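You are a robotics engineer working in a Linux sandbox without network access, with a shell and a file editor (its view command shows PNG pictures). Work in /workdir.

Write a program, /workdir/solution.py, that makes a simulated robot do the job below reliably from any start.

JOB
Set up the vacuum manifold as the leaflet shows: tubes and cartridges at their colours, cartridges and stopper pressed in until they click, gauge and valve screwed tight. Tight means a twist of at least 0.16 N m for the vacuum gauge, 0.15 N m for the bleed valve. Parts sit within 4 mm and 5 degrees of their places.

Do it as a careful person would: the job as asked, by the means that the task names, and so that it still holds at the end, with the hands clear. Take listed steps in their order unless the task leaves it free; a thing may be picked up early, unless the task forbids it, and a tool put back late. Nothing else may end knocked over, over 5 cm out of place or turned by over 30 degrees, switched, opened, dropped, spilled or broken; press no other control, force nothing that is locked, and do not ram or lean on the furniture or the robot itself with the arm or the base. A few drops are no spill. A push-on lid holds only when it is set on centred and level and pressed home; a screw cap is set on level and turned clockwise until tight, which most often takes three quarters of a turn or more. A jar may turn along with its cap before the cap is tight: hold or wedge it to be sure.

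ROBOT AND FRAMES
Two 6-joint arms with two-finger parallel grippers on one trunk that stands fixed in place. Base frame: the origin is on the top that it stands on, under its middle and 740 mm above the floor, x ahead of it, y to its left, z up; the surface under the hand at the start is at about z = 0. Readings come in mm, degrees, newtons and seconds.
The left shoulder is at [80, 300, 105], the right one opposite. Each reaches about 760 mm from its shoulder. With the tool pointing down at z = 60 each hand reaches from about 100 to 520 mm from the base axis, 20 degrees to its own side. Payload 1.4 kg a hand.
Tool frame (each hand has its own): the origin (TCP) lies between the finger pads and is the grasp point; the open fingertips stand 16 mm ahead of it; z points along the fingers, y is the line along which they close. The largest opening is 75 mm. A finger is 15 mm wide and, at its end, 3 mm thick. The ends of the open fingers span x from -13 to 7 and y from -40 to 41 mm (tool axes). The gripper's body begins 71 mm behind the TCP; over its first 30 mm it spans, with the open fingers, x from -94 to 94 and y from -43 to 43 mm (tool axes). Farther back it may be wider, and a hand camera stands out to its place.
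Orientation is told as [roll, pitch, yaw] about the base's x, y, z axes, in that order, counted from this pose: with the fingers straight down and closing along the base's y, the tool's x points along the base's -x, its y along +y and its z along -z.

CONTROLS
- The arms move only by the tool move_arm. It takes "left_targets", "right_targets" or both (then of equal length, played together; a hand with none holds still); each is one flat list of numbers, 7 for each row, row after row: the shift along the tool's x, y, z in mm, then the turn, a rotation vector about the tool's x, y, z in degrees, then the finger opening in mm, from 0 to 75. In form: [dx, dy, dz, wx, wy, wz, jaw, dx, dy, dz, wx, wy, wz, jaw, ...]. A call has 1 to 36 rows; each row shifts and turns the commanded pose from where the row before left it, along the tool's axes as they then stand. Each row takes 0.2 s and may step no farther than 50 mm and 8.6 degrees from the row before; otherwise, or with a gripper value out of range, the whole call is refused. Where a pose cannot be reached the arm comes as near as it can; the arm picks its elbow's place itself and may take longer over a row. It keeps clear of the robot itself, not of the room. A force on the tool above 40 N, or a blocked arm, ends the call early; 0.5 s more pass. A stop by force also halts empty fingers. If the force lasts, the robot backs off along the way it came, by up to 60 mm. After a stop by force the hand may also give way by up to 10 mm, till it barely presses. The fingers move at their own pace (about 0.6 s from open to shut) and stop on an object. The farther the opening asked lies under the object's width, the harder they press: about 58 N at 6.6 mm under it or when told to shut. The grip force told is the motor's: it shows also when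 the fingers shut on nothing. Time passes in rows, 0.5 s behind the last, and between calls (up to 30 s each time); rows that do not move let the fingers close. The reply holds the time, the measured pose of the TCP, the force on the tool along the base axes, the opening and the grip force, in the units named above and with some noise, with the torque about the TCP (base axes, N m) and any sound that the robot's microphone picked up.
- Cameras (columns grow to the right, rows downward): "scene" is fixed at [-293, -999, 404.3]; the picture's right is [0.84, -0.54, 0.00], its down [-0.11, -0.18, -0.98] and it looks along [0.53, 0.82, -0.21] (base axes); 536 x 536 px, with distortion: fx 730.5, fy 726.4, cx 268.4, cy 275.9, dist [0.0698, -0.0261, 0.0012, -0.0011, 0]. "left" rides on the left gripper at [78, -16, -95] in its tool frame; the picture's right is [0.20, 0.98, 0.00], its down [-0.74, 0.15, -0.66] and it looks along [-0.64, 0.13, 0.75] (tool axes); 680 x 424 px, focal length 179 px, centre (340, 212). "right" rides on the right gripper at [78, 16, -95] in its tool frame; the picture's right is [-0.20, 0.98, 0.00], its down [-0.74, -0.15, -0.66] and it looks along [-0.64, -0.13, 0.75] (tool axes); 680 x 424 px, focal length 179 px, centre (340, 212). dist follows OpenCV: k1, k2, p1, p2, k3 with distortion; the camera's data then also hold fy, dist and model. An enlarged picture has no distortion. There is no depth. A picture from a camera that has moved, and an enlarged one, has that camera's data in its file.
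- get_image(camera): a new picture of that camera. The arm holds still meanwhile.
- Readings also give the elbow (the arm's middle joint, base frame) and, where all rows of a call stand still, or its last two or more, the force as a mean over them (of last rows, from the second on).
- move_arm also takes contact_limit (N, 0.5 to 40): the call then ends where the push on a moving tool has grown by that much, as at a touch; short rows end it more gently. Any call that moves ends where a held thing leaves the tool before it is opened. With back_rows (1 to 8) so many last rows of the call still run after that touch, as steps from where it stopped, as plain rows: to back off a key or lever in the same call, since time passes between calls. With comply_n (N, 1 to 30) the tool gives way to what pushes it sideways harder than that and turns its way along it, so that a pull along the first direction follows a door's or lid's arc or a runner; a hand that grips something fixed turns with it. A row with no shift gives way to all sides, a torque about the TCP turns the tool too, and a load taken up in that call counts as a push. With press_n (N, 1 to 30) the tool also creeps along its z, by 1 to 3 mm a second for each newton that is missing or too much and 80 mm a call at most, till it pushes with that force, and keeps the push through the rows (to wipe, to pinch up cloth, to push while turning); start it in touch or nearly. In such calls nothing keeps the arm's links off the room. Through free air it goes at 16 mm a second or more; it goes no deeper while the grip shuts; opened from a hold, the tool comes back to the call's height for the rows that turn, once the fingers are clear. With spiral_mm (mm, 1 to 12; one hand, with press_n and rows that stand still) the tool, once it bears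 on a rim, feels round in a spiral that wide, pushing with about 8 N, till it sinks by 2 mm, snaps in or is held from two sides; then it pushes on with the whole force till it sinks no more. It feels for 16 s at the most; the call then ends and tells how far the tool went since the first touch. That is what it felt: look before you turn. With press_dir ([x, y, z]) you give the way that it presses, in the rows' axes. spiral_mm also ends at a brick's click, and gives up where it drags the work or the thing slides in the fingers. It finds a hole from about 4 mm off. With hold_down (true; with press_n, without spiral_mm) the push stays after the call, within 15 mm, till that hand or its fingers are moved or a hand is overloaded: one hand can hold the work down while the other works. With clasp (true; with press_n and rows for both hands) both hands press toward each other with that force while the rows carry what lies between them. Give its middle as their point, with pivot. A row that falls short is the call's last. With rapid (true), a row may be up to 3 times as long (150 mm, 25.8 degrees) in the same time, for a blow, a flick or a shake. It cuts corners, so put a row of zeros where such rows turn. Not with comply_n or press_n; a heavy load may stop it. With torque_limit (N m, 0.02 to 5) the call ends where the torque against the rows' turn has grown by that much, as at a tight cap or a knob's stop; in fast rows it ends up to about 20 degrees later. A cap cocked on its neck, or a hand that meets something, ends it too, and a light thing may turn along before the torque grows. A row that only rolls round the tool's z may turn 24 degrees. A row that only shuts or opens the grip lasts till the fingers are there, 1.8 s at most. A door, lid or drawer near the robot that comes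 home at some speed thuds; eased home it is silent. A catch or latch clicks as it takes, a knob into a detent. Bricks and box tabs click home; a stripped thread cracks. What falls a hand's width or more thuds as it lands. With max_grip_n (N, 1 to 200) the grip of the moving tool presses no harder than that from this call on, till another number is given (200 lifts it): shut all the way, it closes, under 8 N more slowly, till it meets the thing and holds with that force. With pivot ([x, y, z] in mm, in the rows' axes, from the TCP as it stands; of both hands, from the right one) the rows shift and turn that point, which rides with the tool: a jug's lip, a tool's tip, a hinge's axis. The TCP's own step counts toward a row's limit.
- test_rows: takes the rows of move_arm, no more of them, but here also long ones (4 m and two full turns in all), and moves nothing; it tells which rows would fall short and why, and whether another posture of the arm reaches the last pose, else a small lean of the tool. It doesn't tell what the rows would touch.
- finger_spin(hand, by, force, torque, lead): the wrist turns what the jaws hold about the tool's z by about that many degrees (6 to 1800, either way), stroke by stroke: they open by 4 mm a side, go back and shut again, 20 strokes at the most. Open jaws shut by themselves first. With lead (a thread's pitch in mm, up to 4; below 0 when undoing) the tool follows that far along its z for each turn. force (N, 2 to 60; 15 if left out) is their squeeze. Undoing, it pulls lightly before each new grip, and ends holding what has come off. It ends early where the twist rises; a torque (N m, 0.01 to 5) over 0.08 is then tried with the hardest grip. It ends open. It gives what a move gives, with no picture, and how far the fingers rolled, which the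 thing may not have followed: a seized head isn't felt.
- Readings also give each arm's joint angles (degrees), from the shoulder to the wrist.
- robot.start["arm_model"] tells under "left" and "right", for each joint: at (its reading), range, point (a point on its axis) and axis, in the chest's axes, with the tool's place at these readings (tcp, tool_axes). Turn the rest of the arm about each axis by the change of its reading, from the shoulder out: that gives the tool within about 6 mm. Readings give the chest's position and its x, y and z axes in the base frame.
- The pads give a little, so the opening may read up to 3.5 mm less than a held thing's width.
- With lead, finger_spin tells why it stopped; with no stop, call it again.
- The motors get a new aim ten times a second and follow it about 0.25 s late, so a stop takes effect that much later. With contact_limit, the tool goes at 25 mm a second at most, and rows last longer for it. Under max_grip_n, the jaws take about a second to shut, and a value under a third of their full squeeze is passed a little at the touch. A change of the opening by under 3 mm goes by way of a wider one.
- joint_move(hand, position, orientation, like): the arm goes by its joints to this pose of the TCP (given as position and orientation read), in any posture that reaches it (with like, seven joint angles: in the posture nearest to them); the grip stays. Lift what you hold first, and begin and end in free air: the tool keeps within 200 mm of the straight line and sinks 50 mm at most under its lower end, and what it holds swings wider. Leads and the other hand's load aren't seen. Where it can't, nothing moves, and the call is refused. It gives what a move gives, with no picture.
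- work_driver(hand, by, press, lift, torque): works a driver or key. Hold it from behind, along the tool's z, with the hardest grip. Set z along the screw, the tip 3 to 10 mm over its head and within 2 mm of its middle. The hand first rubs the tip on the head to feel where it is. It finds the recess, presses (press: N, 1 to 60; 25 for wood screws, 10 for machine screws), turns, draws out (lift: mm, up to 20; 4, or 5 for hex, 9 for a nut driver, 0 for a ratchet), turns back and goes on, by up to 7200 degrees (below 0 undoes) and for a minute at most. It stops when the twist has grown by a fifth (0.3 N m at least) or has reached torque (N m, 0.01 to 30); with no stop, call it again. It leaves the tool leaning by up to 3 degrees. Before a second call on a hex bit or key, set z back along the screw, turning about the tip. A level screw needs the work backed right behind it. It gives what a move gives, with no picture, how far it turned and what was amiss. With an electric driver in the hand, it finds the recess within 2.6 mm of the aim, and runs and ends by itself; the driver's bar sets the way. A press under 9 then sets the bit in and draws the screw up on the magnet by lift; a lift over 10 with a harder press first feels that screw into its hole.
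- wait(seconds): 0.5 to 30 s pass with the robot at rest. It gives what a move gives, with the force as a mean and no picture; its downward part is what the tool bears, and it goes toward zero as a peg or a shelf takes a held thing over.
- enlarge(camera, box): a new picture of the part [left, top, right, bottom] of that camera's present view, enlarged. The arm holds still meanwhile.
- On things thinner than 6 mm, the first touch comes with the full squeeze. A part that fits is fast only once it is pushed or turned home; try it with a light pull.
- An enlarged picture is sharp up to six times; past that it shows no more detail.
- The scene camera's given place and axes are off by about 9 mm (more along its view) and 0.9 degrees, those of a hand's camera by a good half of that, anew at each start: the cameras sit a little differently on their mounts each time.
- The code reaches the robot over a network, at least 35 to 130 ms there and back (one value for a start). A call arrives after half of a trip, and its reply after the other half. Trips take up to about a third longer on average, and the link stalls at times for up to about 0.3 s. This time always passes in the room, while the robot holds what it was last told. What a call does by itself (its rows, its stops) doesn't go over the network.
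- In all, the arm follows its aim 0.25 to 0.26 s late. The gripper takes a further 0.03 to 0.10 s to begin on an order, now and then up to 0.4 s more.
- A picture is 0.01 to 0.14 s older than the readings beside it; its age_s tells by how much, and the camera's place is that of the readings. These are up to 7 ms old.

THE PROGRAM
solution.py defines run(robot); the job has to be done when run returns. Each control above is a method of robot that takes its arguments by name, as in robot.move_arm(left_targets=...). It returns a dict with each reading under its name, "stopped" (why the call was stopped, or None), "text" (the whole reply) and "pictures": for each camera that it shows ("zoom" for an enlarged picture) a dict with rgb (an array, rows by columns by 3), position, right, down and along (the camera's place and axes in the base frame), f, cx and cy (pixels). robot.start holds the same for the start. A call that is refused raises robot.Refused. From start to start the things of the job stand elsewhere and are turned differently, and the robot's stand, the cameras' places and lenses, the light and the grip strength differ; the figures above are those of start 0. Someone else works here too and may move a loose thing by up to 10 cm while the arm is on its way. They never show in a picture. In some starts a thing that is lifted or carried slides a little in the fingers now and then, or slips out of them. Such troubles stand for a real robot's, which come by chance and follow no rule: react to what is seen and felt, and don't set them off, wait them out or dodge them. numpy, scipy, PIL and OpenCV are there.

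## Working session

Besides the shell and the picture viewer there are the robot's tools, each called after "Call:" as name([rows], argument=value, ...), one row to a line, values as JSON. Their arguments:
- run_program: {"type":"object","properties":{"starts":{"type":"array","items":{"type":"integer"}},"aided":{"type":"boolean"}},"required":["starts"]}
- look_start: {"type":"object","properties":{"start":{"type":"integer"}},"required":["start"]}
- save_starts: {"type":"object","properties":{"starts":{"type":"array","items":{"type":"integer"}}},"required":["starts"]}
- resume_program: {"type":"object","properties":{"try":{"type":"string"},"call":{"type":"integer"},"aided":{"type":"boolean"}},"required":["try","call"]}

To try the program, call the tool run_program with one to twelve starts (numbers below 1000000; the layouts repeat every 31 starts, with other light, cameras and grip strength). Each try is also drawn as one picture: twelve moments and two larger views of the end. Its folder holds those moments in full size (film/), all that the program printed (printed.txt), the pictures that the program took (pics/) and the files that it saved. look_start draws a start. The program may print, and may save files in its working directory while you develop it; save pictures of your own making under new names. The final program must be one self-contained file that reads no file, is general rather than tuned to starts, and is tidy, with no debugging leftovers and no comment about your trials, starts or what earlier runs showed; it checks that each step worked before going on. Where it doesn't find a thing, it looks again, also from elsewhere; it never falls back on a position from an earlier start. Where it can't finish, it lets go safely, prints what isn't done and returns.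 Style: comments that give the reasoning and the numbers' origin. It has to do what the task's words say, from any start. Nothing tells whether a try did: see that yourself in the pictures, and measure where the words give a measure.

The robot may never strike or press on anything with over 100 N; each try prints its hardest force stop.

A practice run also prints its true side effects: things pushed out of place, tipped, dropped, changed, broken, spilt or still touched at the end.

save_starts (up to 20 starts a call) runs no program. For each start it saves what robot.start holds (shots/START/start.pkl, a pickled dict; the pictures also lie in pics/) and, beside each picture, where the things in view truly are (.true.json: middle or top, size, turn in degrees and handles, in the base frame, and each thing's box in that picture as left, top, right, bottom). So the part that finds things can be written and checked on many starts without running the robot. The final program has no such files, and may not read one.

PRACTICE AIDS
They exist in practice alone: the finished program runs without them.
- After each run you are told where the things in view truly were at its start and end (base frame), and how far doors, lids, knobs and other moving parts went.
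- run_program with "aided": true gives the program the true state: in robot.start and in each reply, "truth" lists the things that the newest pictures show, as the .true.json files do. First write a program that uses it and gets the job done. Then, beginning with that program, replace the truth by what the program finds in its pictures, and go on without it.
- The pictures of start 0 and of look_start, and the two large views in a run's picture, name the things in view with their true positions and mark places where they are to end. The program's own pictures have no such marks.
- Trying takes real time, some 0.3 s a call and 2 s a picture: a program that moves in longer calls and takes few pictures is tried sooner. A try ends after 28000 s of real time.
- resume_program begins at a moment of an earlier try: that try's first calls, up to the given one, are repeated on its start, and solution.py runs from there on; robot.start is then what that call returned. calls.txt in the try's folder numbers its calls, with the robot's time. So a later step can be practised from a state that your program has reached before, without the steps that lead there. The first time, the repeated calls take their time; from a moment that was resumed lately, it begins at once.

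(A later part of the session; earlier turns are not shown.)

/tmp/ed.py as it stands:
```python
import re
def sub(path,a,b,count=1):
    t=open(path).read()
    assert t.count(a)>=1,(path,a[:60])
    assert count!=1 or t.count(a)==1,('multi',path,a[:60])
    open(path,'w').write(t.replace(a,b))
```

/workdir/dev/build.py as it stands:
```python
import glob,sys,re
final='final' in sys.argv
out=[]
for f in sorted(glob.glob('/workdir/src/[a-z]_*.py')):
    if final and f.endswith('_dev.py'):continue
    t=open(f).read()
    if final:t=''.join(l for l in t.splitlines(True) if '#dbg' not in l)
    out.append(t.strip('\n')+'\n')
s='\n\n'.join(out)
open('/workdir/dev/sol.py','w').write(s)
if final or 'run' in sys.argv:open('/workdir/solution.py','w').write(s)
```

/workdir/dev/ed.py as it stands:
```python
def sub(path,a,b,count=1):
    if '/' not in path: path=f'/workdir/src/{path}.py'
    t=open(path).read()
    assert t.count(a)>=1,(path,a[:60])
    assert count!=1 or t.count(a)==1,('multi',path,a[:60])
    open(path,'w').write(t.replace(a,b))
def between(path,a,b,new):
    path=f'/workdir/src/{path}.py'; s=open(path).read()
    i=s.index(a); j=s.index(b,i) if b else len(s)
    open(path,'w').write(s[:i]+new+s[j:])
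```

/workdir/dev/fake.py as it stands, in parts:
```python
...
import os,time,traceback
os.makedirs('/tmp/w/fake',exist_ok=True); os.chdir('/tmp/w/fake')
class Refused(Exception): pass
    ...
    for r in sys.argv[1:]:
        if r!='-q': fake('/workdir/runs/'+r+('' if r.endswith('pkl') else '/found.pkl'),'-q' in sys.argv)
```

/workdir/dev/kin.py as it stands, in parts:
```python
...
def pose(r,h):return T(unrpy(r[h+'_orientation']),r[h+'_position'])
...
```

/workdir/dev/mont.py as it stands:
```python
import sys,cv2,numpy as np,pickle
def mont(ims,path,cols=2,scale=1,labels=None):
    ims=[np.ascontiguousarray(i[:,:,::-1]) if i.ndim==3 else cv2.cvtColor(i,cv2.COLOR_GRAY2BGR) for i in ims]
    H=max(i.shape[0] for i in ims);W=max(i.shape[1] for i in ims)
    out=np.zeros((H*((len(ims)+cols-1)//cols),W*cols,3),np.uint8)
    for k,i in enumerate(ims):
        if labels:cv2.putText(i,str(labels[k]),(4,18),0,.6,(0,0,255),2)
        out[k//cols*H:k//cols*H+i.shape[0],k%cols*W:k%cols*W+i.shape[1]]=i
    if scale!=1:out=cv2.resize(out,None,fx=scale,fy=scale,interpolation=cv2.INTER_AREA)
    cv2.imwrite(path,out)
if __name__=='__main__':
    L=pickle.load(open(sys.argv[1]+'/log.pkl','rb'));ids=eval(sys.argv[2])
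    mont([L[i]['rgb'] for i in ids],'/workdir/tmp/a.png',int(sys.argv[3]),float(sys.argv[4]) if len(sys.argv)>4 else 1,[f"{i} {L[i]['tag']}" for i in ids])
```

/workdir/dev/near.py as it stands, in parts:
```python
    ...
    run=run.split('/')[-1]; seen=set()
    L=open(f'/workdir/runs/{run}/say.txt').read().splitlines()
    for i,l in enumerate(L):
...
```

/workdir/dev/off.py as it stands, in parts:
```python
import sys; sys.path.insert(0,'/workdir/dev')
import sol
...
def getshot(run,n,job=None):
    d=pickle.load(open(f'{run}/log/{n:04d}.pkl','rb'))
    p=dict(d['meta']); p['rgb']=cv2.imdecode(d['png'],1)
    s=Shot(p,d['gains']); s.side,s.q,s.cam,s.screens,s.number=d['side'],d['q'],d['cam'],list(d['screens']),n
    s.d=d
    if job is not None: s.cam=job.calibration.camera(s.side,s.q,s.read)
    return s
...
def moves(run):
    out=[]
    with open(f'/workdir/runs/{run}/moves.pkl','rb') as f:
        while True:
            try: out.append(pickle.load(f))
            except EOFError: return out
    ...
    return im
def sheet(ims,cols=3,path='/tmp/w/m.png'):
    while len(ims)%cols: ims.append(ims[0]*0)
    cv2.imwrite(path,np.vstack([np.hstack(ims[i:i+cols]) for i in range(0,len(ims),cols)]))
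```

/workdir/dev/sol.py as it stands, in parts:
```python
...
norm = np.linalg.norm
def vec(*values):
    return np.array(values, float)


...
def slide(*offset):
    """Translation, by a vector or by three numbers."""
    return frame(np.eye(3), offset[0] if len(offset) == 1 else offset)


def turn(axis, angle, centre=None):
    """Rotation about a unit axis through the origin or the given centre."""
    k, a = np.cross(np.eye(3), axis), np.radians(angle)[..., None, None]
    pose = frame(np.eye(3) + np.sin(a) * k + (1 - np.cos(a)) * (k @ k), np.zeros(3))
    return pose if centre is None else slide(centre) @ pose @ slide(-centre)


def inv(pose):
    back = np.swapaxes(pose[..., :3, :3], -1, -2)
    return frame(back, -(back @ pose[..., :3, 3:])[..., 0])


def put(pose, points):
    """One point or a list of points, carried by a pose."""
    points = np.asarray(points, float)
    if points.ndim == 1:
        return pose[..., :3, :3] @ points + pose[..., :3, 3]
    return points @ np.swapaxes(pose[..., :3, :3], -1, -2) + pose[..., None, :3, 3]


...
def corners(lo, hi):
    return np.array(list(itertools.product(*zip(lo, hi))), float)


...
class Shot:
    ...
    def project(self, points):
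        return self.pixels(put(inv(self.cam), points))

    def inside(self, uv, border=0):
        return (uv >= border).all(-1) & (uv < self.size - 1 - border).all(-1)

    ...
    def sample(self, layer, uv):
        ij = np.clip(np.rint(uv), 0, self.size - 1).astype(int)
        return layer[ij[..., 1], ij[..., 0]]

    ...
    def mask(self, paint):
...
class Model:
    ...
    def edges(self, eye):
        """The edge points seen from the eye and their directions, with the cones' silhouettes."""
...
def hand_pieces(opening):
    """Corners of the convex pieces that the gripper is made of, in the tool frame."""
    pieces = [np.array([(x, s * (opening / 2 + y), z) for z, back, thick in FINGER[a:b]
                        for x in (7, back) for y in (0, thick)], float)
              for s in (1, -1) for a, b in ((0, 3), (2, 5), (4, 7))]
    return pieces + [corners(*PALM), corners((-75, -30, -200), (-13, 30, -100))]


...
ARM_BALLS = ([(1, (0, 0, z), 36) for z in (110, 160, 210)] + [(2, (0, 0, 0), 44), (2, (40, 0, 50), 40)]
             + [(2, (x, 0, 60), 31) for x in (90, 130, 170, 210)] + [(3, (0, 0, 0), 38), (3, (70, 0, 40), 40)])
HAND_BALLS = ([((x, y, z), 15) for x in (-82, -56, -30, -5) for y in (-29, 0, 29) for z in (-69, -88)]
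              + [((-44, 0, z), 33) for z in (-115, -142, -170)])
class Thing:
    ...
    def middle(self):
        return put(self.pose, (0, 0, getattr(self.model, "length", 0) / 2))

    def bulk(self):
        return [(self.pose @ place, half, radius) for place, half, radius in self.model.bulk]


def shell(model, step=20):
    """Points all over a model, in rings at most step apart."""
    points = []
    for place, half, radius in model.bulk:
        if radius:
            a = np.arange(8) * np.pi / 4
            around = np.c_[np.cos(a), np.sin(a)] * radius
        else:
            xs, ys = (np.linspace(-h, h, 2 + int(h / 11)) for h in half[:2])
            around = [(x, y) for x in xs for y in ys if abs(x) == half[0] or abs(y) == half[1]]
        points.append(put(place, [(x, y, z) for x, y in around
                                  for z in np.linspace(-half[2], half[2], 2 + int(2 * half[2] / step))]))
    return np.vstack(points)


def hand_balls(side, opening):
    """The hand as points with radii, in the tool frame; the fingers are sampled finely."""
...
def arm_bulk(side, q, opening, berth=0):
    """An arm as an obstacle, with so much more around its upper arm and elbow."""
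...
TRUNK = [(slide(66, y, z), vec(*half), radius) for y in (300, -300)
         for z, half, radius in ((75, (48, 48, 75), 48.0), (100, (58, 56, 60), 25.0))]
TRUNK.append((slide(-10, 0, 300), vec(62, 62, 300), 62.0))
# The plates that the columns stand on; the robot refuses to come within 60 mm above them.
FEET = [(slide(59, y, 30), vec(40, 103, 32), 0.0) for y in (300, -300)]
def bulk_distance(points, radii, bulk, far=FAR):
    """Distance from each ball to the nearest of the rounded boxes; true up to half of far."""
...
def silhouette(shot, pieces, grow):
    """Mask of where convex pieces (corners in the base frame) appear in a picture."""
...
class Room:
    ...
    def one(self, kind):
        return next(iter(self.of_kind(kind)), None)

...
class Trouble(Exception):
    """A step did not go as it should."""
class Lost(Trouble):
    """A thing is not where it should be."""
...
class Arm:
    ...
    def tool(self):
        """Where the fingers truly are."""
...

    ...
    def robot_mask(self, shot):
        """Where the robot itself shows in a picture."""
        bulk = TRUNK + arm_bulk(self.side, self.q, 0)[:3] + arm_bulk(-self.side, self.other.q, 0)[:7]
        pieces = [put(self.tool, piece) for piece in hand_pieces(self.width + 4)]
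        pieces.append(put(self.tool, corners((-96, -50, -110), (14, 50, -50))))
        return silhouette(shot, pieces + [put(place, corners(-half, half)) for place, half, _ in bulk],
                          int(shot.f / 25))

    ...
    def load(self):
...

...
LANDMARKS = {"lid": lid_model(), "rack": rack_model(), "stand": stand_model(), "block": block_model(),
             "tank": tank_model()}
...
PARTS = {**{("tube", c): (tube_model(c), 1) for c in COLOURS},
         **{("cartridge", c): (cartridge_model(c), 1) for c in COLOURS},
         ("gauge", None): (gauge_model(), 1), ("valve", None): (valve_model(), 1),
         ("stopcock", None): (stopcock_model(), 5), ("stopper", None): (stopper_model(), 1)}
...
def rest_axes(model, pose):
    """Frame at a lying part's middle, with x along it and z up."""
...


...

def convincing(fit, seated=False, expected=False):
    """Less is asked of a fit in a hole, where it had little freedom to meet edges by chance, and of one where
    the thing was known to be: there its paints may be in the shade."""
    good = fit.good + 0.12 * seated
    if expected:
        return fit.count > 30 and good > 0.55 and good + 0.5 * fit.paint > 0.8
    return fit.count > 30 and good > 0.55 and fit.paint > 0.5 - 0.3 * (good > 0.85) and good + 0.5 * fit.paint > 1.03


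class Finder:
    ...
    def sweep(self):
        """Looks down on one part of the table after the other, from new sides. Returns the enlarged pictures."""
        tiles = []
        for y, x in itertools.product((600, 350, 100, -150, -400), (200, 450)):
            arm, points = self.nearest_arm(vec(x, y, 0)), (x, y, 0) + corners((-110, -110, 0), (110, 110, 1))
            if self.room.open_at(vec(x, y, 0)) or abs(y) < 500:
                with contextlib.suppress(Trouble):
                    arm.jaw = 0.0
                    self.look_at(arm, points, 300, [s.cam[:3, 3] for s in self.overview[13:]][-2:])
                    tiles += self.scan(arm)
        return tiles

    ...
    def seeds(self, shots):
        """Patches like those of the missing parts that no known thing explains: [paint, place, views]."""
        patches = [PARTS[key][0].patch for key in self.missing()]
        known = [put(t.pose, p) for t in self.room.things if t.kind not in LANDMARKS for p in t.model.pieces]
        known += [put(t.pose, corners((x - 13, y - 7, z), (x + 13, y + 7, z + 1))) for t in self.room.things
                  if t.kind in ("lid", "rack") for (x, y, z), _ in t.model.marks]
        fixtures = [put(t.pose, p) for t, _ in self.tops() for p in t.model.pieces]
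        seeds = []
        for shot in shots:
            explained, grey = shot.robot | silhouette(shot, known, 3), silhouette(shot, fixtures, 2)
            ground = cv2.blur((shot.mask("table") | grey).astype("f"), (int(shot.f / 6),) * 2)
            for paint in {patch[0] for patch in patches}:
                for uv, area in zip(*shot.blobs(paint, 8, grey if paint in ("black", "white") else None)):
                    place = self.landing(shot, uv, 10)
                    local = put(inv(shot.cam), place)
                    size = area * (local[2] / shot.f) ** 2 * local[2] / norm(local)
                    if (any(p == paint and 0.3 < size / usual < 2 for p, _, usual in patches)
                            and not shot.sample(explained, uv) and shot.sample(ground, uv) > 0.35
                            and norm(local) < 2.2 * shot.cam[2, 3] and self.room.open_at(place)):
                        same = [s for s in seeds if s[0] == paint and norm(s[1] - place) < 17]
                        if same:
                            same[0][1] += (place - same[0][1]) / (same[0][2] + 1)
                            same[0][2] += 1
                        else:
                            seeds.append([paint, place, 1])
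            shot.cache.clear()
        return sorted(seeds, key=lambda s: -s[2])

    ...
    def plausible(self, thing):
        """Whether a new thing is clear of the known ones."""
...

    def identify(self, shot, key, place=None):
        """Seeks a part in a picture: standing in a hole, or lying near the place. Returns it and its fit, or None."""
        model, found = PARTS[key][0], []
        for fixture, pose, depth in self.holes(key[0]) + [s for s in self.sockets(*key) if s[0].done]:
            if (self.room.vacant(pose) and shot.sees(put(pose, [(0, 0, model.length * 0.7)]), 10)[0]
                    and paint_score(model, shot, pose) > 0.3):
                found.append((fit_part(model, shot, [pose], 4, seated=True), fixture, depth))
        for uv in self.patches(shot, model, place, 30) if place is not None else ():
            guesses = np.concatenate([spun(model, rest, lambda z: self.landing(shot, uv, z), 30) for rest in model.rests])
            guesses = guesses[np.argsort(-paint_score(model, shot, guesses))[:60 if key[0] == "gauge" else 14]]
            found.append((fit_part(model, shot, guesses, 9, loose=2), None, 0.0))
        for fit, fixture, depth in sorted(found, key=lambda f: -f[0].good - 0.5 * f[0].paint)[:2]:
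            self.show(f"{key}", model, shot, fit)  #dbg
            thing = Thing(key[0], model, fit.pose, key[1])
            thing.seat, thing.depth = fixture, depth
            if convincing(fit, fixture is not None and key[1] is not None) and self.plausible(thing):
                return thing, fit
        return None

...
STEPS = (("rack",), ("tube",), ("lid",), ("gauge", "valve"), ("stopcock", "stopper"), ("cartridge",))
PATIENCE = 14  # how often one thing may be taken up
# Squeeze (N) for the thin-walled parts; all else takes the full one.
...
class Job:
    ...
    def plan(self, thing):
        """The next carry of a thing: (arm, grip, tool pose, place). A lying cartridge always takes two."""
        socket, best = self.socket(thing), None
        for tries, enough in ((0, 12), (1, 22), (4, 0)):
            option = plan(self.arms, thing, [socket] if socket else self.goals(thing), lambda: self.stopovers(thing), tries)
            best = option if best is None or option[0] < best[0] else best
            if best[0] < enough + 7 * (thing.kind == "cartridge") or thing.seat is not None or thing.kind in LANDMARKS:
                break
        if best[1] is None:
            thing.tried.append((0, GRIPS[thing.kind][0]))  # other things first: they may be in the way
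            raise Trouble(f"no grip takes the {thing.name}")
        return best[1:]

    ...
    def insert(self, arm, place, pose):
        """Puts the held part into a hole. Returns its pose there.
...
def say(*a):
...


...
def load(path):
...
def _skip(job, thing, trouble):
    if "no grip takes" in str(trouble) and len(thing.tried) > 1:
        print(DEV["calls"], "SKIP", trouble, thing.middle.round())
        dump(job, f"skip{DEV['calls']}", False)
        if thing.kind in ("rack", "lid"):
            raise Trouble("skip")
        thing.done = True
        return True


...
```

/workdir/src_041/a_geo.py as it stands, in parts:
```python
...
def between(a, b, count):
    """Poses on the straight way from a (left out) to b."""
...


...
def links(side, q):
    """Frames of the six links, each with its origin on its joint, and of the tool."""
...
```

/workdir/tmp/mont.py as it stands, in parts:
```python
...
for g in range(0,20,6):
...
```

```bash
cd /workdir; cat dev/off.py | head -50; cat > /tmp/w/t34.py <<'E'
import sys; sys.path.insert(0,'/workdir/dev')
from off import *
import os,re
os.chdir('/tmp/w/fake')
run='/workdir/runs/041_start45'
job=load(run+'/found.pkl')[0]; F=job.finder
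P=vec(45,66,8); ims=[]
for n in range(1,90):
    try: s=getshot(run,n,job)
    except Exception as e: continue
    if s.f>500 or s.f<300: continue
    uv=s.project(P[None])[0]
    if s.inside(uv[None],-5)[0] and put(inv(s.cam),P)[2]>20:
        im=s.rgb.copy(); rob=getattr(s,'robot',None)
        print(n,uv.round(),s.cam[:3,3].round(), None if np.ndim(rob)==0 else s.sample(rob,uv))
        cv2.circle(im,tuple(int(v) for v in uv),25,(255,255,0),1); cv2.putText(im,str(n),(5,20),0,.7,(255,255,0),2); ims.append(cv2.resize(im,(453,283)))
ims=ims[:9]
while len(ims)%3: ims.append(ims[0]*0)
cv2.imwrite('/tmp/w/m.png',np.vstack([np.hstack(ims[i:i+3]) for i in range(0,len(ims),3)])[...,::-1])
E
python3 /tmp/w/t34.py
```

```text
import sys; sys.path.insert(0,'/workdir/dev')
import sol
from sol import *
from mont import mont
import pickle,glob
def getshot(run,n,job=None):
    d=pickle.load(open(f'{run}/log/{n:04d}.pkl','rb'))
    p=dict(d['meta']); p['rgb']=cv2.imdecode(d['png'],1)
    s=Shot(p,d['gains']); s.side,s.q,s.cam,s.screens,s.number=d['side'],d['q'],d['cam'],list(d['screens']),n
    s.d=d
    if job is not None: s.cam=job.calibration.camera(s.side,s.q,s.read)
    return s
def hmap(job,path,extra=None):
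    r=job.room
    im=cv2.applyColorMap(np.clip(r.heights*255/200,0,255).astype('u1'),cv2.COLORMAP_JET)
    im[(r.heights==0)&~r.floor]=(40,40,40); im[(r.heights==0)&r.floor]=(200,200,200)
    k=4
    im=cv2.resize(im,None,fx=k,fy=k,interpolation=cv2.INTER_NEAREST)
    def px(p): return (int((p[1]-GRID[0,0,1])/CELL*k),int((p[0]-GRID[0,0,0])/CELL*k))
    for t in r.things:
        for pc in t.model.pieces:
            pts=np.array([px(p) for p in put(t.pose,pc)],'i'); cv2.polylines(im,[cv2.convexHull(pts)],True,(0,120,0),1)
    for p in extra or []: cv2.circle(im,px(p),4,(255,0,255),-1)
    im=np.ascontiguousarray(im[::-1,::-1]); cv2.imwrite(path,im)
def moves(run):
    out=[]
    with open(f'/workdir/runs/{run}/moves.pkl','rb') as f:
        while True:
            try: out.append(pickle.load(f))
            except EOFError: return out
def crop(shot,model,pose,size=(450,450),pad=25,color=True):
    pts,uv,nm=outline(model,shot,pose)
    c=(uv.min(0)+uv.max(0))/2; h=max(np.ptp(uv,axis=0)/np.array(size))*(1+pad/100)
    M=np.array([[1/h,0,size[0]/2-c[0]/h],[0,1/h,size[1]/2-c[1]/h]])
    im=cv2.warpAffine(np.ascontiguousarray(shot.rgb[...,::-1]),M,size,flags=cv2.INTER_CUBIC)
    e,g=snap(shot.layer(model.layer),uv,nm,2)
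    for p,a,b in zip(uv@M[:,:2].T+M[:,2],e,g):
        cv2.circle(im,tuple((p*16).round().astype(int).tolist()),12,(0,255,0) if abs(a)<1 and b>model.faint else (0,0,255),-1,cv2.LINE_AA,4)
    cv2.putText(im,str(shot.number),(4,18),0,.6,(0,255,255),2)
    return im
def sheet(ims,cols=3,path='/tmp/w/m.png'):
    while len(ims)%cols: ims.append(ims[0]*0)
    cv2.imwrite(path,np.vstack([np.hstack(ims[i:i+cols]) for i in range(0,len(ims),cols)]))
4 [463. 425.] [264. 230. 479.] None
5 [463.  48.] [264. 230. 479.] None
8 [207. 133.] [ 270. -173.  432.] None
22 [551. 411.] [242. 312. 428.] None
29 [582. 385.] [ 262. -264.  379.] None
34 [238. 348.] [163.  82. 440.] None
37 [485. 259.] [156. -77. 448.] None
45 [503. 153.] [239. 300. 472.] None
60 [129. 158.] [ 284. -398.  437.] None
65 [440. 232.] [239. 465. 409.] None
```

View /tmp/w/m.png

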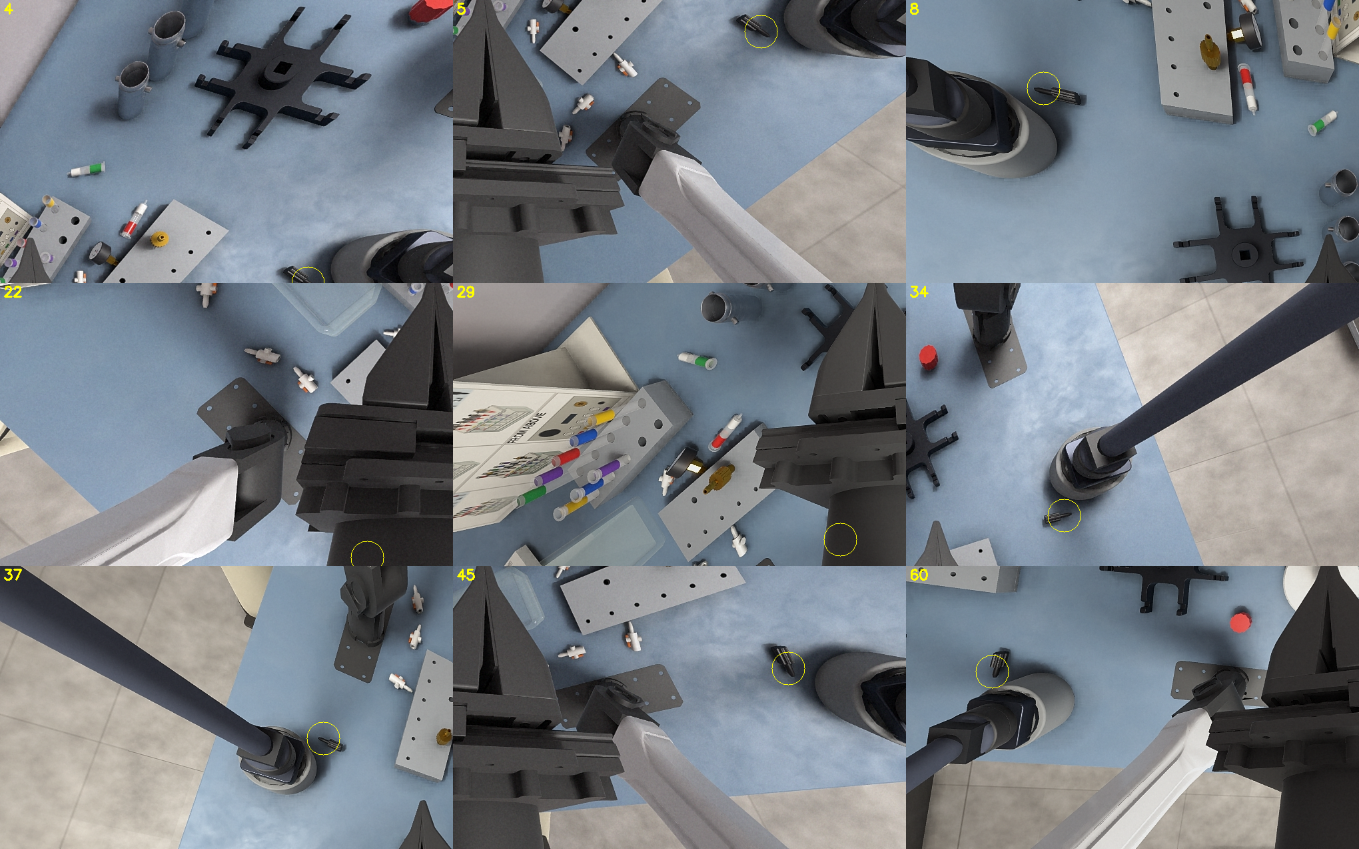

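```bash
cd /workdir; python3 - <<'E'
import sys; sys.path.insert(0,'dev')
from ed import *
sub('e_room','''def shell(model, step=20):
    """Points all over a model, in rings at most step apart."""
    points = []
    for place, half, radius in model.bulk:''','''def shell(model, step=20):
    """Points all over a model, in rings at most step apart."""
    points = []
    for place, half, radius in model.bulk:''')
sub('f_arm','''        bulk = TRUNK + arm_bulk(self.side, self.q, 0)[:3] + arm_bulk(-self.side, self.other.q, 0)[:7]
        pieces = [put(self.tool, piece) for piece in hand_pieces(self.width + 4)]
''','''        bulk = TRUNK[:-1] + arm_bulk(self.side, self.q, 0)[:3] + arm_bulk(-self.side, self.other.q, 0)[:7]
        pieces = MAST + [put(self.tool, piece) for piece in hand_pieces(self.width + 4)]
''')
sub('e_room','''# The plates that''','''# The mast as it shows: a wide foot and a thin pole.
MAST = [put(slide(-10, 0, 0) @ turn(Z, np.arange(0, 360, 30)), [(radius, 0, 0), (radius, 0, top)]).reshape(-1, 3)
        for radius, top in ((52, 110), (36, 600))]
# The plates that''')
sub('g_find','''            explained, grey = shot.robot | silhouette(shot, known, 3), silhouette(shot, fixtures, 2)
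''','''            robot = ndimage.minimum_filter(shot.robot, int(shot.f / 15))  # without its margin: a part may lie close by
            explained, grey = robot | silhouette(shot, known, 3), silhouette(shot, fixtures, 2)
''')
sub('g_find','''def convincing(fit,''','''def stands_out(shot, pose):
    """Whether a lying stopper has other than black along its flanks: any black hollow would meet half its edges."""
    axes = rest_axes(PARTS["stopper", None][0], pose)
    spots = put(axes, [(x, s * (7.5 if x < 0 else 12.5), 0) for x in (-19, -15, -11, -7, 4, 8, 12, 16) for s in (1, -1)])
    return shot.sample(shot.mask("black"), shot.project(spots)).mean() < 0.5


def convincing(fit,''')
E
python3 dev/build.py; cat > /tmp/w/t35.py <<'E'
import sys; sys.path.insert(0,'/workdir/dev')
from off import *
import os,re
os.chdir('/tmp/w/fake')
ims=[]
run='/workdir/runs/041_start45'
job=load(run+'/found.pkl')[0]
for n in (5,8,34,37,45,60):
    s=getshot(run,n,job); im=s.rgb.copy(); m=silhouette(s,MAST+[put(p,corners(-h,h)) for p,h,_ in TRUNK[:-1]],0)
    im[m]=im[m]*.7+(70,0,0); ims.append(cv2.resize(im,(453,283))[...,::-1])
sheet(ims)
model=PARTS['stopper',None][0]
for run in sorted(glob.glob('/workdir/runs/02[78]_*')+glob.glob('/workdir/runs/031*')+glob.glob('/workdir/runs/041*')):
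    if not os.path.exists(run+'/found.pkl'): continue
    L=[re.match(r"\[(\d+)\]\s+fit (\d+) \('stopper', None\) g([\d.]+) n\d+ p([\d.]+) \[(.*)\]",l) for l in open(run+'/say.txt')]
    L=[m for m in L if m and float(m.group(3))>0.55 and float(m.group(3))+.5*float(m.group(4))>0.95 and int(m.group(1))<300]
    job=load(run+'/found.pkl')[0]; F=job.finder; t=job.room.one('stopper')
    job.room.things=[t for t in job.room.things if t.kind!='stopper']
    out=[]
    for m in L:
        s=getshot(run,int(m.group(2))); got=[]
        F.show=lambda name,model,shot,fit: got.append(fit)
        p=np.array(m.group(5).split(),float)
        F.identify(s,('stopper',None),vec(*p[:2],10))
        if not got: continue
        f=got[0]; tr=[x['centre'] for x in s.d['truth'] or [] if 'stopper' in x['name']]
        axes = rest_axes(model, f.pose)
        spots = put(axes, [(x, q * (7.5 if x < 0 else 12.5), 0) for x in (-19, -15, -11, -7, 4, 8, 12, 16) for q in (1, -1)])
        out.append(f"{m.group(2)} g{f.good:.2f} p{f.paint:.2f} halo {s.sample(s.mask('black'), s.project(spots)).mean():.2f} off {norm(axes[:2,3]-t.middle[:2]) if t else -1:.0f}")
    print(run[-11:],' | '.join(out))
E
timeout 500 python3 /tmp/w/t35.py 2>&1 | cut -c1-200
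```

```text
Traceback (most recent call last):
  File "/tmp/w/t35.py", line 26, in <module>
    f=got[0]; tr=[x['centre'] for x in s.d['truth'] or [] if 'stopper' in x['name']]
                                       ~~~^^^^^^^^^
KeyError: 'truth'
```

View /tmp/w/m.png

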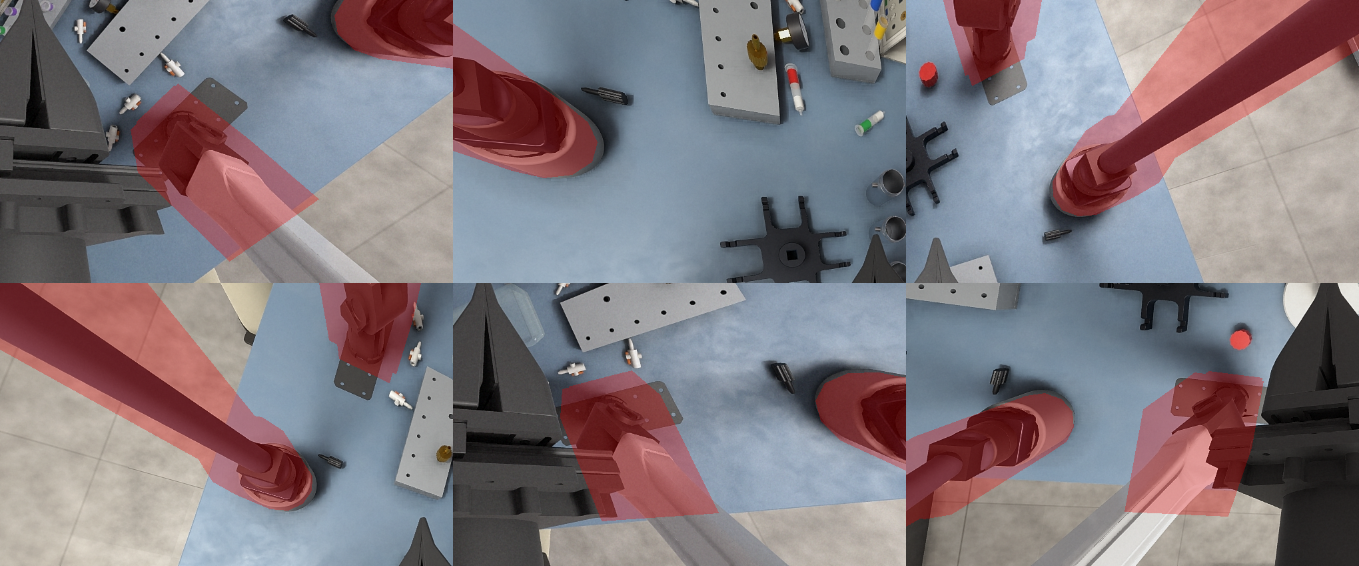

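```bash
cd /workdir; sed -i "s/; tr=\[x\['centre'\].*$//" /tmp/w/t35.py; timeout 500 python3 /tmp/w/t35.py 2>&1 | cut -c1-200
```

```text
027_start10 117 g0.76 p0.83 halo 0.00 off 0
027_start11 108 g0.80 p0.93 halo 0.00 off 0
027_start14 88 g0.65 p0.67 halo 0.62 off 355 | 107 g0.60 p0.97 halo 0.69 off 0
027_start15 103 g0.73 p0.50 halo 0.12 off 45
027_start16 97 g0.70 p1.00 halo 0.00 off 0
027_start18 88 g0.77 p0.93 halo 0.00 off 0
/027_start4 92 g0.81 p0.88 halo 0.00 off 0
/027_start6 94 g0.91 p0.90 halo 0.00 off 0
/027_start7 92 g0.30 p0.14 halo 0.00 off 512 | 94 g0.40 p0.37 halo 0.00 off 480 | 151 g0.44 p0.33 halo 0.06 off 989 | 156 g0.69 p0.88 halo 0.44 off 0
028_start10 101 g0.76 p0.80 halo 0.00 off 0
028_start11 102 g0.94 p0.90 halo 0.00 off 0
028_start14 91 g0.65 p0.66 halo 0.56 off 302 | 109 g0.82 p0.93 halo 0.00 off 0
028_start15 91 g0.46 p0.43 halo 0.00 off 282 | 104 g0.64 p0.70 halo 0.38 off 87 | 104 g0.70 p0.27 halo 0.38 off 60 | 107 g0.72 p0.61 halo 0.44 off 21
028_start16 97 g0.85 p1.00 halo 0.00 off 0
028_start18 88 g0.61 p0.97 halo 0.00 off 0
/028_start4 96 g0.79 p0.87 halo 0.00 off 0
/028_start6 97 g0.63 p0.90 halo 0.00 off 0
/028_start7 92 g0.61 p0.70 halo 0.00 off 2 | 105 g0.36 p0.00 halo 0.00 off 420 | 105 g0.48 p0.20 halo 0.12 off 375 | 177 g0.70 p0.83 halo 0.00 off 0
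/031_start0 104 g0.78 p1.00 halo 0.00 off 0
/031_start1 95 g0.88 p0.90 halo 0.00 off 0
031_start11 108 g0.86 p0.93 halo 0.00 off 0
031_start12 93 g0.21 p0.17 halo 0.00 off 584 | 101 g0.64 p1.00 halo 0.75 off 0
/031_start2 99 g0.83 p0.93 halo 0.00 off 0
/031_start3 98 g0.91 p0.90 halo 0.00 off 0
/031_start5 86 g0.94 p0.97 halo 0.00 off 0
/031_start8 98 g0.68 p0.87 halo 0.00 off 0
/031_start9 100 g0.90 p0.92 halo 0.00 off 0
041_start12 98 g0.65 p0.73 halo 0.50 off 450 | 115 g0.86 p0.93 halo 0.00 off 0
041_start17 88 g0.76 p0.91 halo 0.00 off 0
041_start19 99 g0.87 p0.90 halo 0.00 off 0
/041_start3 100 g0.88 p0.87 halo 0.00 off 0
041_start35 101 g0.74 p0.97 halo 0.00 off 0
041_start37 94 g0.81 p0.94 halo 0.00 off 0
041_start38 91 g0.86 p0.97 halo 0.00 off 0
041_start41 100 g0.52 p0.97 halo 0.56 off 452 | 184 g0.37 p0.36 halo 0.00 off 794 | 186 g0.81 p0.90 halo 0.00 off 0
041_start44 99 g0.81 p0.80 halo 0.00 off 0
041_start45 91 g0.60 p0.77 halo 0.31 off 478 | 112 g0.59 p0.30 halo 0.38 off 32 | 126 g0.60 p0.83 halo 0.69 off 119 | 127 g0.65 p0.97 halo 0.50 off 0
```

```bash
cd /workdir; cat > /tmp/w/t36.py <<'E'
import sys; sys.path.insert(0,'/workdir/dev')
from off import *
import os
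os.chdir('/tmp/w/fake')
run='041_start45'
M=moves(run); print(type(M[0]), M[0].keys() if isinstance(M[0],dict) else len(M[0]))
job=load('/workdir/runs/'+run+'/c828.pkl')[0]
for m in M:
    c=m['call'] if isinstance(m,dict) else m[0]
    if c in (835,836,844,845): print(m)
print([(t.name,t.pose[:3,3].round().tolist()) for t in job.room.things if t.kind in ('lid','gauge','valve','tank','block','stand','stopcock')])
E
python3 /tmp/w/t36.py 2>&1 | cut -c1-600 | head -50; grep -n "def links" -B12 -A22 src/a_geo.py; grep -h "leant" runs/0[234]*/say.txt | sed 's/.*w [0-9.]* //' | cut -c1-60 | sort | uniq -c | sort -rn | head; grep -l "leant" runs/0[234]*/say.txt
```

```text
<class 'dict'> dict_keys(['call', 'side', 'command', 'read', 'q', 'force', 'torque', 'options', 'stopped', 'held', 'width'])
{'call': 835, 'side': 1, 'command': array([[  0.1,  -1. ,  -0. , 152. ],
       [ -1. ,  -0. ,  -0.3, 353.7],
       [  0.3,   0.1,  -1. ,  23. ],
       [  0. ,   0. ,   0. ,   1. ]]), 'read': array([[  0. ,  -1. ,  -0. , 153. ],
       [ -1. ,  -0. ,  -0.3, 356.6],
       [  0.3,   0. ,  -1. ,  25.3],
       [  0. ,   0. ,   0. ,   1. ]]), 'q': array([-55.6, -12.3, 143.4,  62.1,  83.4,  36.1]), 'force': array([ -6.8, -11.3,  16. ]), 'torque': array([-0. ,  0.1,  0. ]), 'options': {}, 'stopped': None, 'held': None, 'width': 15.8}
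{'call': 836, 'side': 1, 'command': array([[  0.1,  -1. ,  -0.1, 149.8],
       [ -1. ,  -0. ,  -0.3, 351.2],
       [  0.3,   0.1,  -1. ,  15.9],
       [  0. ,   0. ,   0. ,   1. ]]), 'read': array([[  0. ,  -1. ,  -0. , 153.4],
       [ -1. ,  -0. ,  -0.2, 357.9],
       [  0.2,   0. ,  -1. ,  24. ],
       [  0. ,   0. ,   0. ,   1. ]]), 'q': array([-55.7, -12.5, 143.7,  61.5,  83.4,  35.9]), 'force': array([-0.8, -6.5, 14. ]), 'torque': array([ 0., -0.,  0.]), 'options': {}, 'stopped': 'stopped in row 2 (left hand): the arm was blocked (forearm on something outside); the commanded pose is now the measured one', 'held': None, 'width': 15.8}
{'call': 844, 'side': 1, 'command': array([[  0.1,  -1. ,  -0.1, 149.9],
       [ -1. ,  -0. ,  -0.3, 353.6],
       [  0.3,   0.1,  -1. ,  17.5],
       [  0. ,   0. ,   0. ,   1. ]]), 'read': array([[  0.1,  -1. ,  -0. , 151.9],
       [ -1. ,  -0.1,  -0.2, 358.9],
       [  0.2,   0. ,  -1. ,  19.1],
       [  0. ,   0. ,   0. ,   1. ]]), 'q': array([-56. , -12.2, 144.5,  60.2,  84.1,  36.9]), 'force': array([-8.3, -6. , 18.7]), 'torque': array([ 0.1, -0. ,  0. ]), 'options': {}, 'stopped': None, 'held': None, 'width': 17.6}
{'call': 845, 'side': 1, 'command': array([[  0.1,  -1. ,  -0.1, 148.3],
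       [ -1. ,  -0. ,  -0.3, 350.4],
       [  0.3,   0.1,  -1. ,  17.2],
       [  0. ,   0. ,   0. ,   1. ]]), 'read': array([[  0.1,  -1. ,  -0. , 153.4],
       [ -1. ,  -0.1,  -0.2, 360.4],
       [  0.2,   0. ,  -1. ,  20.9],
       [  0. ,   0. ,   0. ,   1. ]]), 'q': array([-55.9, -12.4, 144. ,  60.5,  84.1,  37. ]), 'force': array([-3.4,  0.7,  7.7]), 'torque': array([-0., -0.,  0.]), 'options': {}, 'stopped': 'stopped in row 1 (left hand): the arm was blocked (forearm on something outside); the commanded pose is now the measured one', 'held': None, 'width': 17.6}
[('block', [222.0, 183.0, 1.0]), ('lid', [269.0, 463.0, 115.0]), ('stand', [399.0, 281.0, 1.0]), ('tank', [267.0, 463.0, -0.0]), ('valve', [294.0, 388.0, 122.0]), ('stopcock', [249.0, 548.0, 114.0]), ('gauge', [292.0, 539.0, 123.0]), ('stopcock', [249.0, 514.0, 114.0]), ('stopcock', [249.0, 480.0, 114.0]), ('stopcock', [146.0, 356.0, 7.0]), ('stopcock', [250.0, 446.0, 114.0])]
158-TOOL_DOWN = turn(Y, 180)
159-
160-
161-def arm_base(side):
162-    return vec(60, 300 * side, 105)
163-
164-
165-def joint_axes(side):
166-    """Each joint's axis in the frame of the link that it moves."""
167-    return [-side * Z, Y, Y, Y, side * Z, -side * X]
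168-
169-
170:def links(side, q):
171-    """Frames of the six links, each with its origin on its joint, and of the tool."""
172-    offsets = [arm_base(side), (20, 0, 0), (0, 0, UPPER_ARM), (FOREARM, 0, FOREARM_RISE), (WRIST, 0, 0), (0, 0, 0)]
173-    angles = np.moveaxis(q - vec(0, 0, 90, 0, 90, 0), -1, 0)
174-    frames = [EYE]
175-    for offset, axis, angle in zip(offsets, joint_axes(side), angles):
176-        frames.append(frames[-1] @ slide(offset) @ turn(axis, angle))
177-    return frames[1:] + [frames[-1] @ FLANGE_TO_TOOL]
178-
179-
180-def forward(side, q):
181-    return links(side, q)[6]
182-
183-
184-def inverse(side, pose):
185-    """Joint angles (elbow up) for a tool pose; NaN beyond the arm's length."""
186-    flange = pose @ inv(FLANGE_TO_TOOL)
187-    w = flange[..., :3, 3] - arm_base(side)
188-    swing = np.arctan2(w[..., 1], w[..., 0])
189-    r = turn(Z, -np.degrees(swing)) @ flange
190-    pitch = np.arctan2(-r[..., 2, 0], r[..., 0, 0])
191-    pitch = np.where(pitch < -2, pitch + 2 * np.pi, pitch)
192-    out = np.hypot(w[..., 0], w[..., 1]) - 20 - WRIST * np.cos(pitch)
      3 (row 1: the arm would meet the robot's body; short by 3.0 mm
      3 (left hand): the arm was blocked (forearm on something outsi
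      1 (row 2: the arm would meet the robot's body; short by 7.0 mm
runs/028_start14/say.txt
runs/041_start45/say.txt
```

```bash
cd /workdir; python3 - <<'E'
import sys; sys.path.insert(0,'dev')
from ed import *
between('g_find','def stands_out(shot, pose):','def convincing(fit,','''def stands_out(model, shot, fit):
    """Whether a lying stopper has little black along its flanks: any dark hollow would meet half its edges."""
    spots = [(x, s * (7.5 if x < 0 else 12.5), 0) for x in (-19, -15, -11, -7, 4, 8, 12, 16) for s in (1, -1)]
    black = shot.sample(shot.mask("black"), shot.project(put(rest_axes(model, fit.pose), spots))).mean()
    return black < 2 * (fit.good - 0.47)


''')
sub('g_find','''            if convincing(fit, fixture is not None and key[1] is not None) and self.plausible(thing):
''','''            if (convincing(fit, fixture is not None and key[1] is not None) and self.plausible(thing)
                    and (key[0] != "stopper" or fixture is not None or stands_out(model, shot, fit))):
''')
E
python3 dev/build.py; sed -n 148,158p src/a_geo.py; cat > /tmp/w/t36.py <<'E'
import sys; sys.path.insert(0,'/workdir/dev')
from off import *
import os
os.chdir('/tmp/w/fake')
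job=load('/workdir/runs/041_start45/c828.pkl')[0]
a=job.arms[0]
for run in ('041_start45','028_start14'):
  for m in moves(run):
    if 'forearm' in (m['stopped'] or ''):
        a.read,a.q=m['read'],m['q']; q=a.posture; print(run,m['call'],m['q'].round(1),q.round(1),a.tool[:3,3].round())
        fr=links(1,q)
        for k,c,r in ARM_BALLS[3:]:
            p=put(fr[k],c)
            print('  ',k,c,p.round(),{t.name:round(bulk_distance(p[None],vec(r),t.bulk(),200)[0]) for t in job.room.things if t.kind in('lid','valve','block')})
        print('  wrist',fr[4][:3,3].round())
        pts,rr=hand_balls(1,16); print('  hand',{t.name:round(bulk_distance(put(a.tool,pts),rr,t.bulk(),200).min()) for t in job.room.things if t.kind in('lid','valve','tank')})
E
python3 /tmp/w/t36.py 2>&1 | cut -c1-200 | head -40; grep -n "fit" runs/041_start45/say.txt | grep "^[0-9]*:\[8[34]" | cut -c1-100
```

```text
# ---------------------------------------------------------------------------------------------
# Arm kinematics. Link lengths and joint ranges are those of the robot's arm_model.
# side is +1 for the left arm and -1 for the right, which is its mirror image.

JOINT_LOW = vec(-148, -88, 2, -88, 2, -118)
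JOINT_HIGH = vec(173, 118, 175, 88, 178, 118)
UPPER_ARM, FOREARM, FOREARM_RISE, WRIST = 264.0, 245.0, 60.0, 74.0
FLANGE_TO_TOOL = slide(166.3, 0, -43.96) @ turn(Y, 90)
TOOL_DOWN = turn(Y, 180)
041_start45 836 [-55.7 -12.5 143.7  61.5  83.4  35.9] [-57.1 -12.2 144.   62.3  82.9  35.2] [149. 354.  24.]
   2 (0, 0, 0) [ 41. 270. 363.] {'block': 200, 'lid': 200, 'valve': 200}
   2 (40, 0, 50) [ 75. 323. 374.] {'block': 200, 'lid': 200, 'valve': 200}
   2 (90, 0, 60) [ 99. 360. 348.] {'block': 200, 'lid': 200, 'valve': 200}
   2 (130, 0, 60) [115. 385. 321.] {'block': 200, 'lid': 200, 'valve': 200}
   2 (170, 0, 60) [131. 410. 294.] {'block': 200, 'lid': 200, 'valve': 200}
   2 (210, 0, 60) [147. 435. 268.] {'block': 200, 'lid': 139, 'valve': 200}
   3 (0, 0, 0) [162. 457. 244.] {'block': 200, 'lid': 85, 'valve': 119}
   3 (70, 0, 40) [173. 475. 167.] {'block': 200, 'lid': 13, 'valve': 96}
  wrist [152. 442. 173.]
  hand {'lid': 23, 'tank': 22, 'valve': 92}
041_start45 845 [-55.9 -12.4 144.   60.5  84.1  37. ] [-57.2 -12.  144.4  61.3  83.5  36.2] [150. 357.  21.]
   2 (0, 0, 0) [ 41. 270. 363.] {'block': 200, 'lid': 200, 'valve': 200}
   2 (40, 0, 50) [ 75. 324. 373.] {'block': 200, 'lid': 200, 'valve': 200}
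   2 (90, 0, 60) [ 99. 360. 347.] {'block': 200, 'lid': 200, 'valve': 200}
   2 (130, 0, 60) [115. 385. 320.] {'block': 200, 'lid': 200, 'valve': 200}
   2 (170, 0, 60) [131. 410. 293.] {'block': 200, 'lid': 200, 'valve': 200}
   2 (210, 0, 60) [147. 435. 266.] {'block': 200, 'lid': 138, 'valve': 200}
   3 (0, 0, 0) [161. 457. 242.] {'block': 200, 'lid': 84, 'valve': 119}
   3 (70, 0, 40) [173. 475. 165.] {'block': 200, 'lid': 12, 'valve': 96}
  wrist [151. 442. 171.]
  hand {'lid': 24, 'tank': 21, 'valve': 93}
028_start14 858 [-53.  -16.2 145.4  65.6  80.9  33.3] [-54.5 -16.  145.9  66.4  80.4  32.3] [144. 330.  33.]
   2 (0, 0, 0) [ 29. 257. 359.] {'block': 200, 'lid': 200, 'valve': 200}
   2 (40, 0, 50) [ 66. 308. 372.] {'block': 200, 'lid': 200, 'valve': 200}
   2 (90, 0, 60) [ 92. 345. 347.] {'block': 200, 'lid': 200, 'valve': 200}
   2 (130, 0, 60) [110. 370. 321.] {'block': 200, 'lid': 200, 'valve': 200}
   2 (170, 0, 60) [128. 395. 296.] {'block': 200, 'lid': 200, 'valve': 200}
   2 (210, 0, 60) [145. 420. 270.] {'block': 200, 'lid': 200, 'valve': 200}
   3 (0, 0, 0) [161. 441. 248.] {'block': 200, 'lid': 89, 'valve': 115}
   3 (70, 0, 40) [172. 457. 169.] {'block': 200, 'lid': 16, 'valve': 87}
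  wrist [149. 425. 177.]
  hand {'lid': 27, 'tank': 25, 'valve': 97}
894:[831]   fit 269 stopcock g0.97 n227 p0.98 [146.4 354.1   7.3]
906:[839]   fit 270 stopcock g0.97 n233 p0.98 [146.1 354.2   7.1]
918:[849]   fit 271 stopcock g0.88 n201 p0.87 [147.8 362.5   8.8]
```

```bash
cd /workdir; python3 - <<'E'
import sys; sys.path.insert(0,'dev')
from ed import *
sub('e_room',''' + [(3, (0, 0, 0), 38), (3, (70, 0, 40), 40)])''',''' + [(3, (0, 0, 0), 38), (3, (70, 0, 40), 40)]
             + [(3, (74 + x, y, 68), 25) for x in (-16, 16) for y in (-16, 16)])  # the rim of the wrist's motor''')
sub('j_job','''            raise Trouble(f"no grip takes the {thing.name}")
''','''            if len(thing.tried) > 2 and thing.kind not in LANDMARKS and not socket:  # it may have been mistaken
                raise Lost(thing, "cannot be taken where it seems to be", dropped=True)
            raise Trouble(f"no grip takes the {thing.name}")
''')
sub('j_job','PATIENCE = 14','PATIENCE = 20')
sub('g_find','''        for y, x in itertools.product((600, 350, 100, -150, -400), (200, 450)):
''','''        for y, x in [*itertools.product((600, 350, 100, -150, -400), (200, 450)), *((y, 60) for y in (-470, -120, 120, 470))]:
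''')
sub('z_dev','if "no grip takes" in str(trouble) and len(thing.tried) > 1:','if "no grip takes" in str(trouble) and len(thing.tried) > 6:')
E
python3 dev/build.py; sed -i 's/^    F=job.finder$/    F=job.finder; job.twists=collections.Counter()/' dev/fake.py
(for r in 028_start14 041_start17 028_start15; do timeout 280 python3 dev/fake.py -q $r 2>&1 | tail -7 | cut -c1-150; done > /tmp/w/f1.txt &) ; (for r in 028_start16 028_start18 041_start38; do timeout 280 python3 dev/fake.py -q $r 2>&1 | tail -7 | cut -c1-150; done > /tmp/w/f2.txt &)
for r in runs/041_*; do echo "${r:5} snaps $(grep -c 'heard.*\(snap\|click\)' $r/say.txt) confirm $(grep 'confirm Tz' $r/say.txt | awk '{printf "%s ", $4}') strokes $(grep -B1 'confirm Tz' $r/say.txt | grep stroke | awk '{printf "%s ", $3}')"; grep -h "heard" $r/say.txt | sed 's/.*heard/heard/' | cut -c1-70 | sort | uniq -c | grep -v "snap\|click"; done; head -5 runs/041_start3/calls.txt; tail -3 runs/041_start3/calls.txt; ls runs/041_start3 | grep -v "^c[0-9]"
```

```text
041_start12 snaps 6 confirm 0.62 0.42  strokes 1078 1084 
041_start17 snaps 6 confirm 0.24 0.33 0.41  strokes 1075 1105 1110 
041_start19 snaps 6 confirm 0.34 0.37  strokes 1081 1093 
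041_start3 snaps 6 confirm 0.33 0.46  strokes 1079 1085 
041_start35 snaps 6 confirm 0.3 0.47  strokes 1090 1084 
041_start37 snaps 6 confirm 0.52 0.24 0.22 0.31  strokes 1086 1092 1122 1152 
041_start38 snaps 6 confirm 0.37 0.22 0.19 0.39  strokes 1075 1078 1108 1138 
041_start41 snaps 6 confirm 0.39 0.41  strokes 1093 1085 
041_start44 snaps 6 confirm 0.31 0.43  strokes 1080 1117 
041_start45 snaps 5 confirm 0.27 0.33 0.45  strokes 1073 1103 1074 
1 2.6 s move_arm
2 2.7 s enlarge
3 5.3 s move_arm
4 5.4 s enlarge
5 10.1 s move_arm
1351 1877.8 s enlarge
1352 1881.3 s move_arm
1353 1882.5 s move_arm
calls.txt
cartridge.pkl
cocks.pkl
end.pkl
film
film.png
fit
found.pkl
lid.pkl
log
moves.pkl
pics
printed.txt
rack.pkl
say.txt
screws.pkl
solution.py
tube.pkl
```

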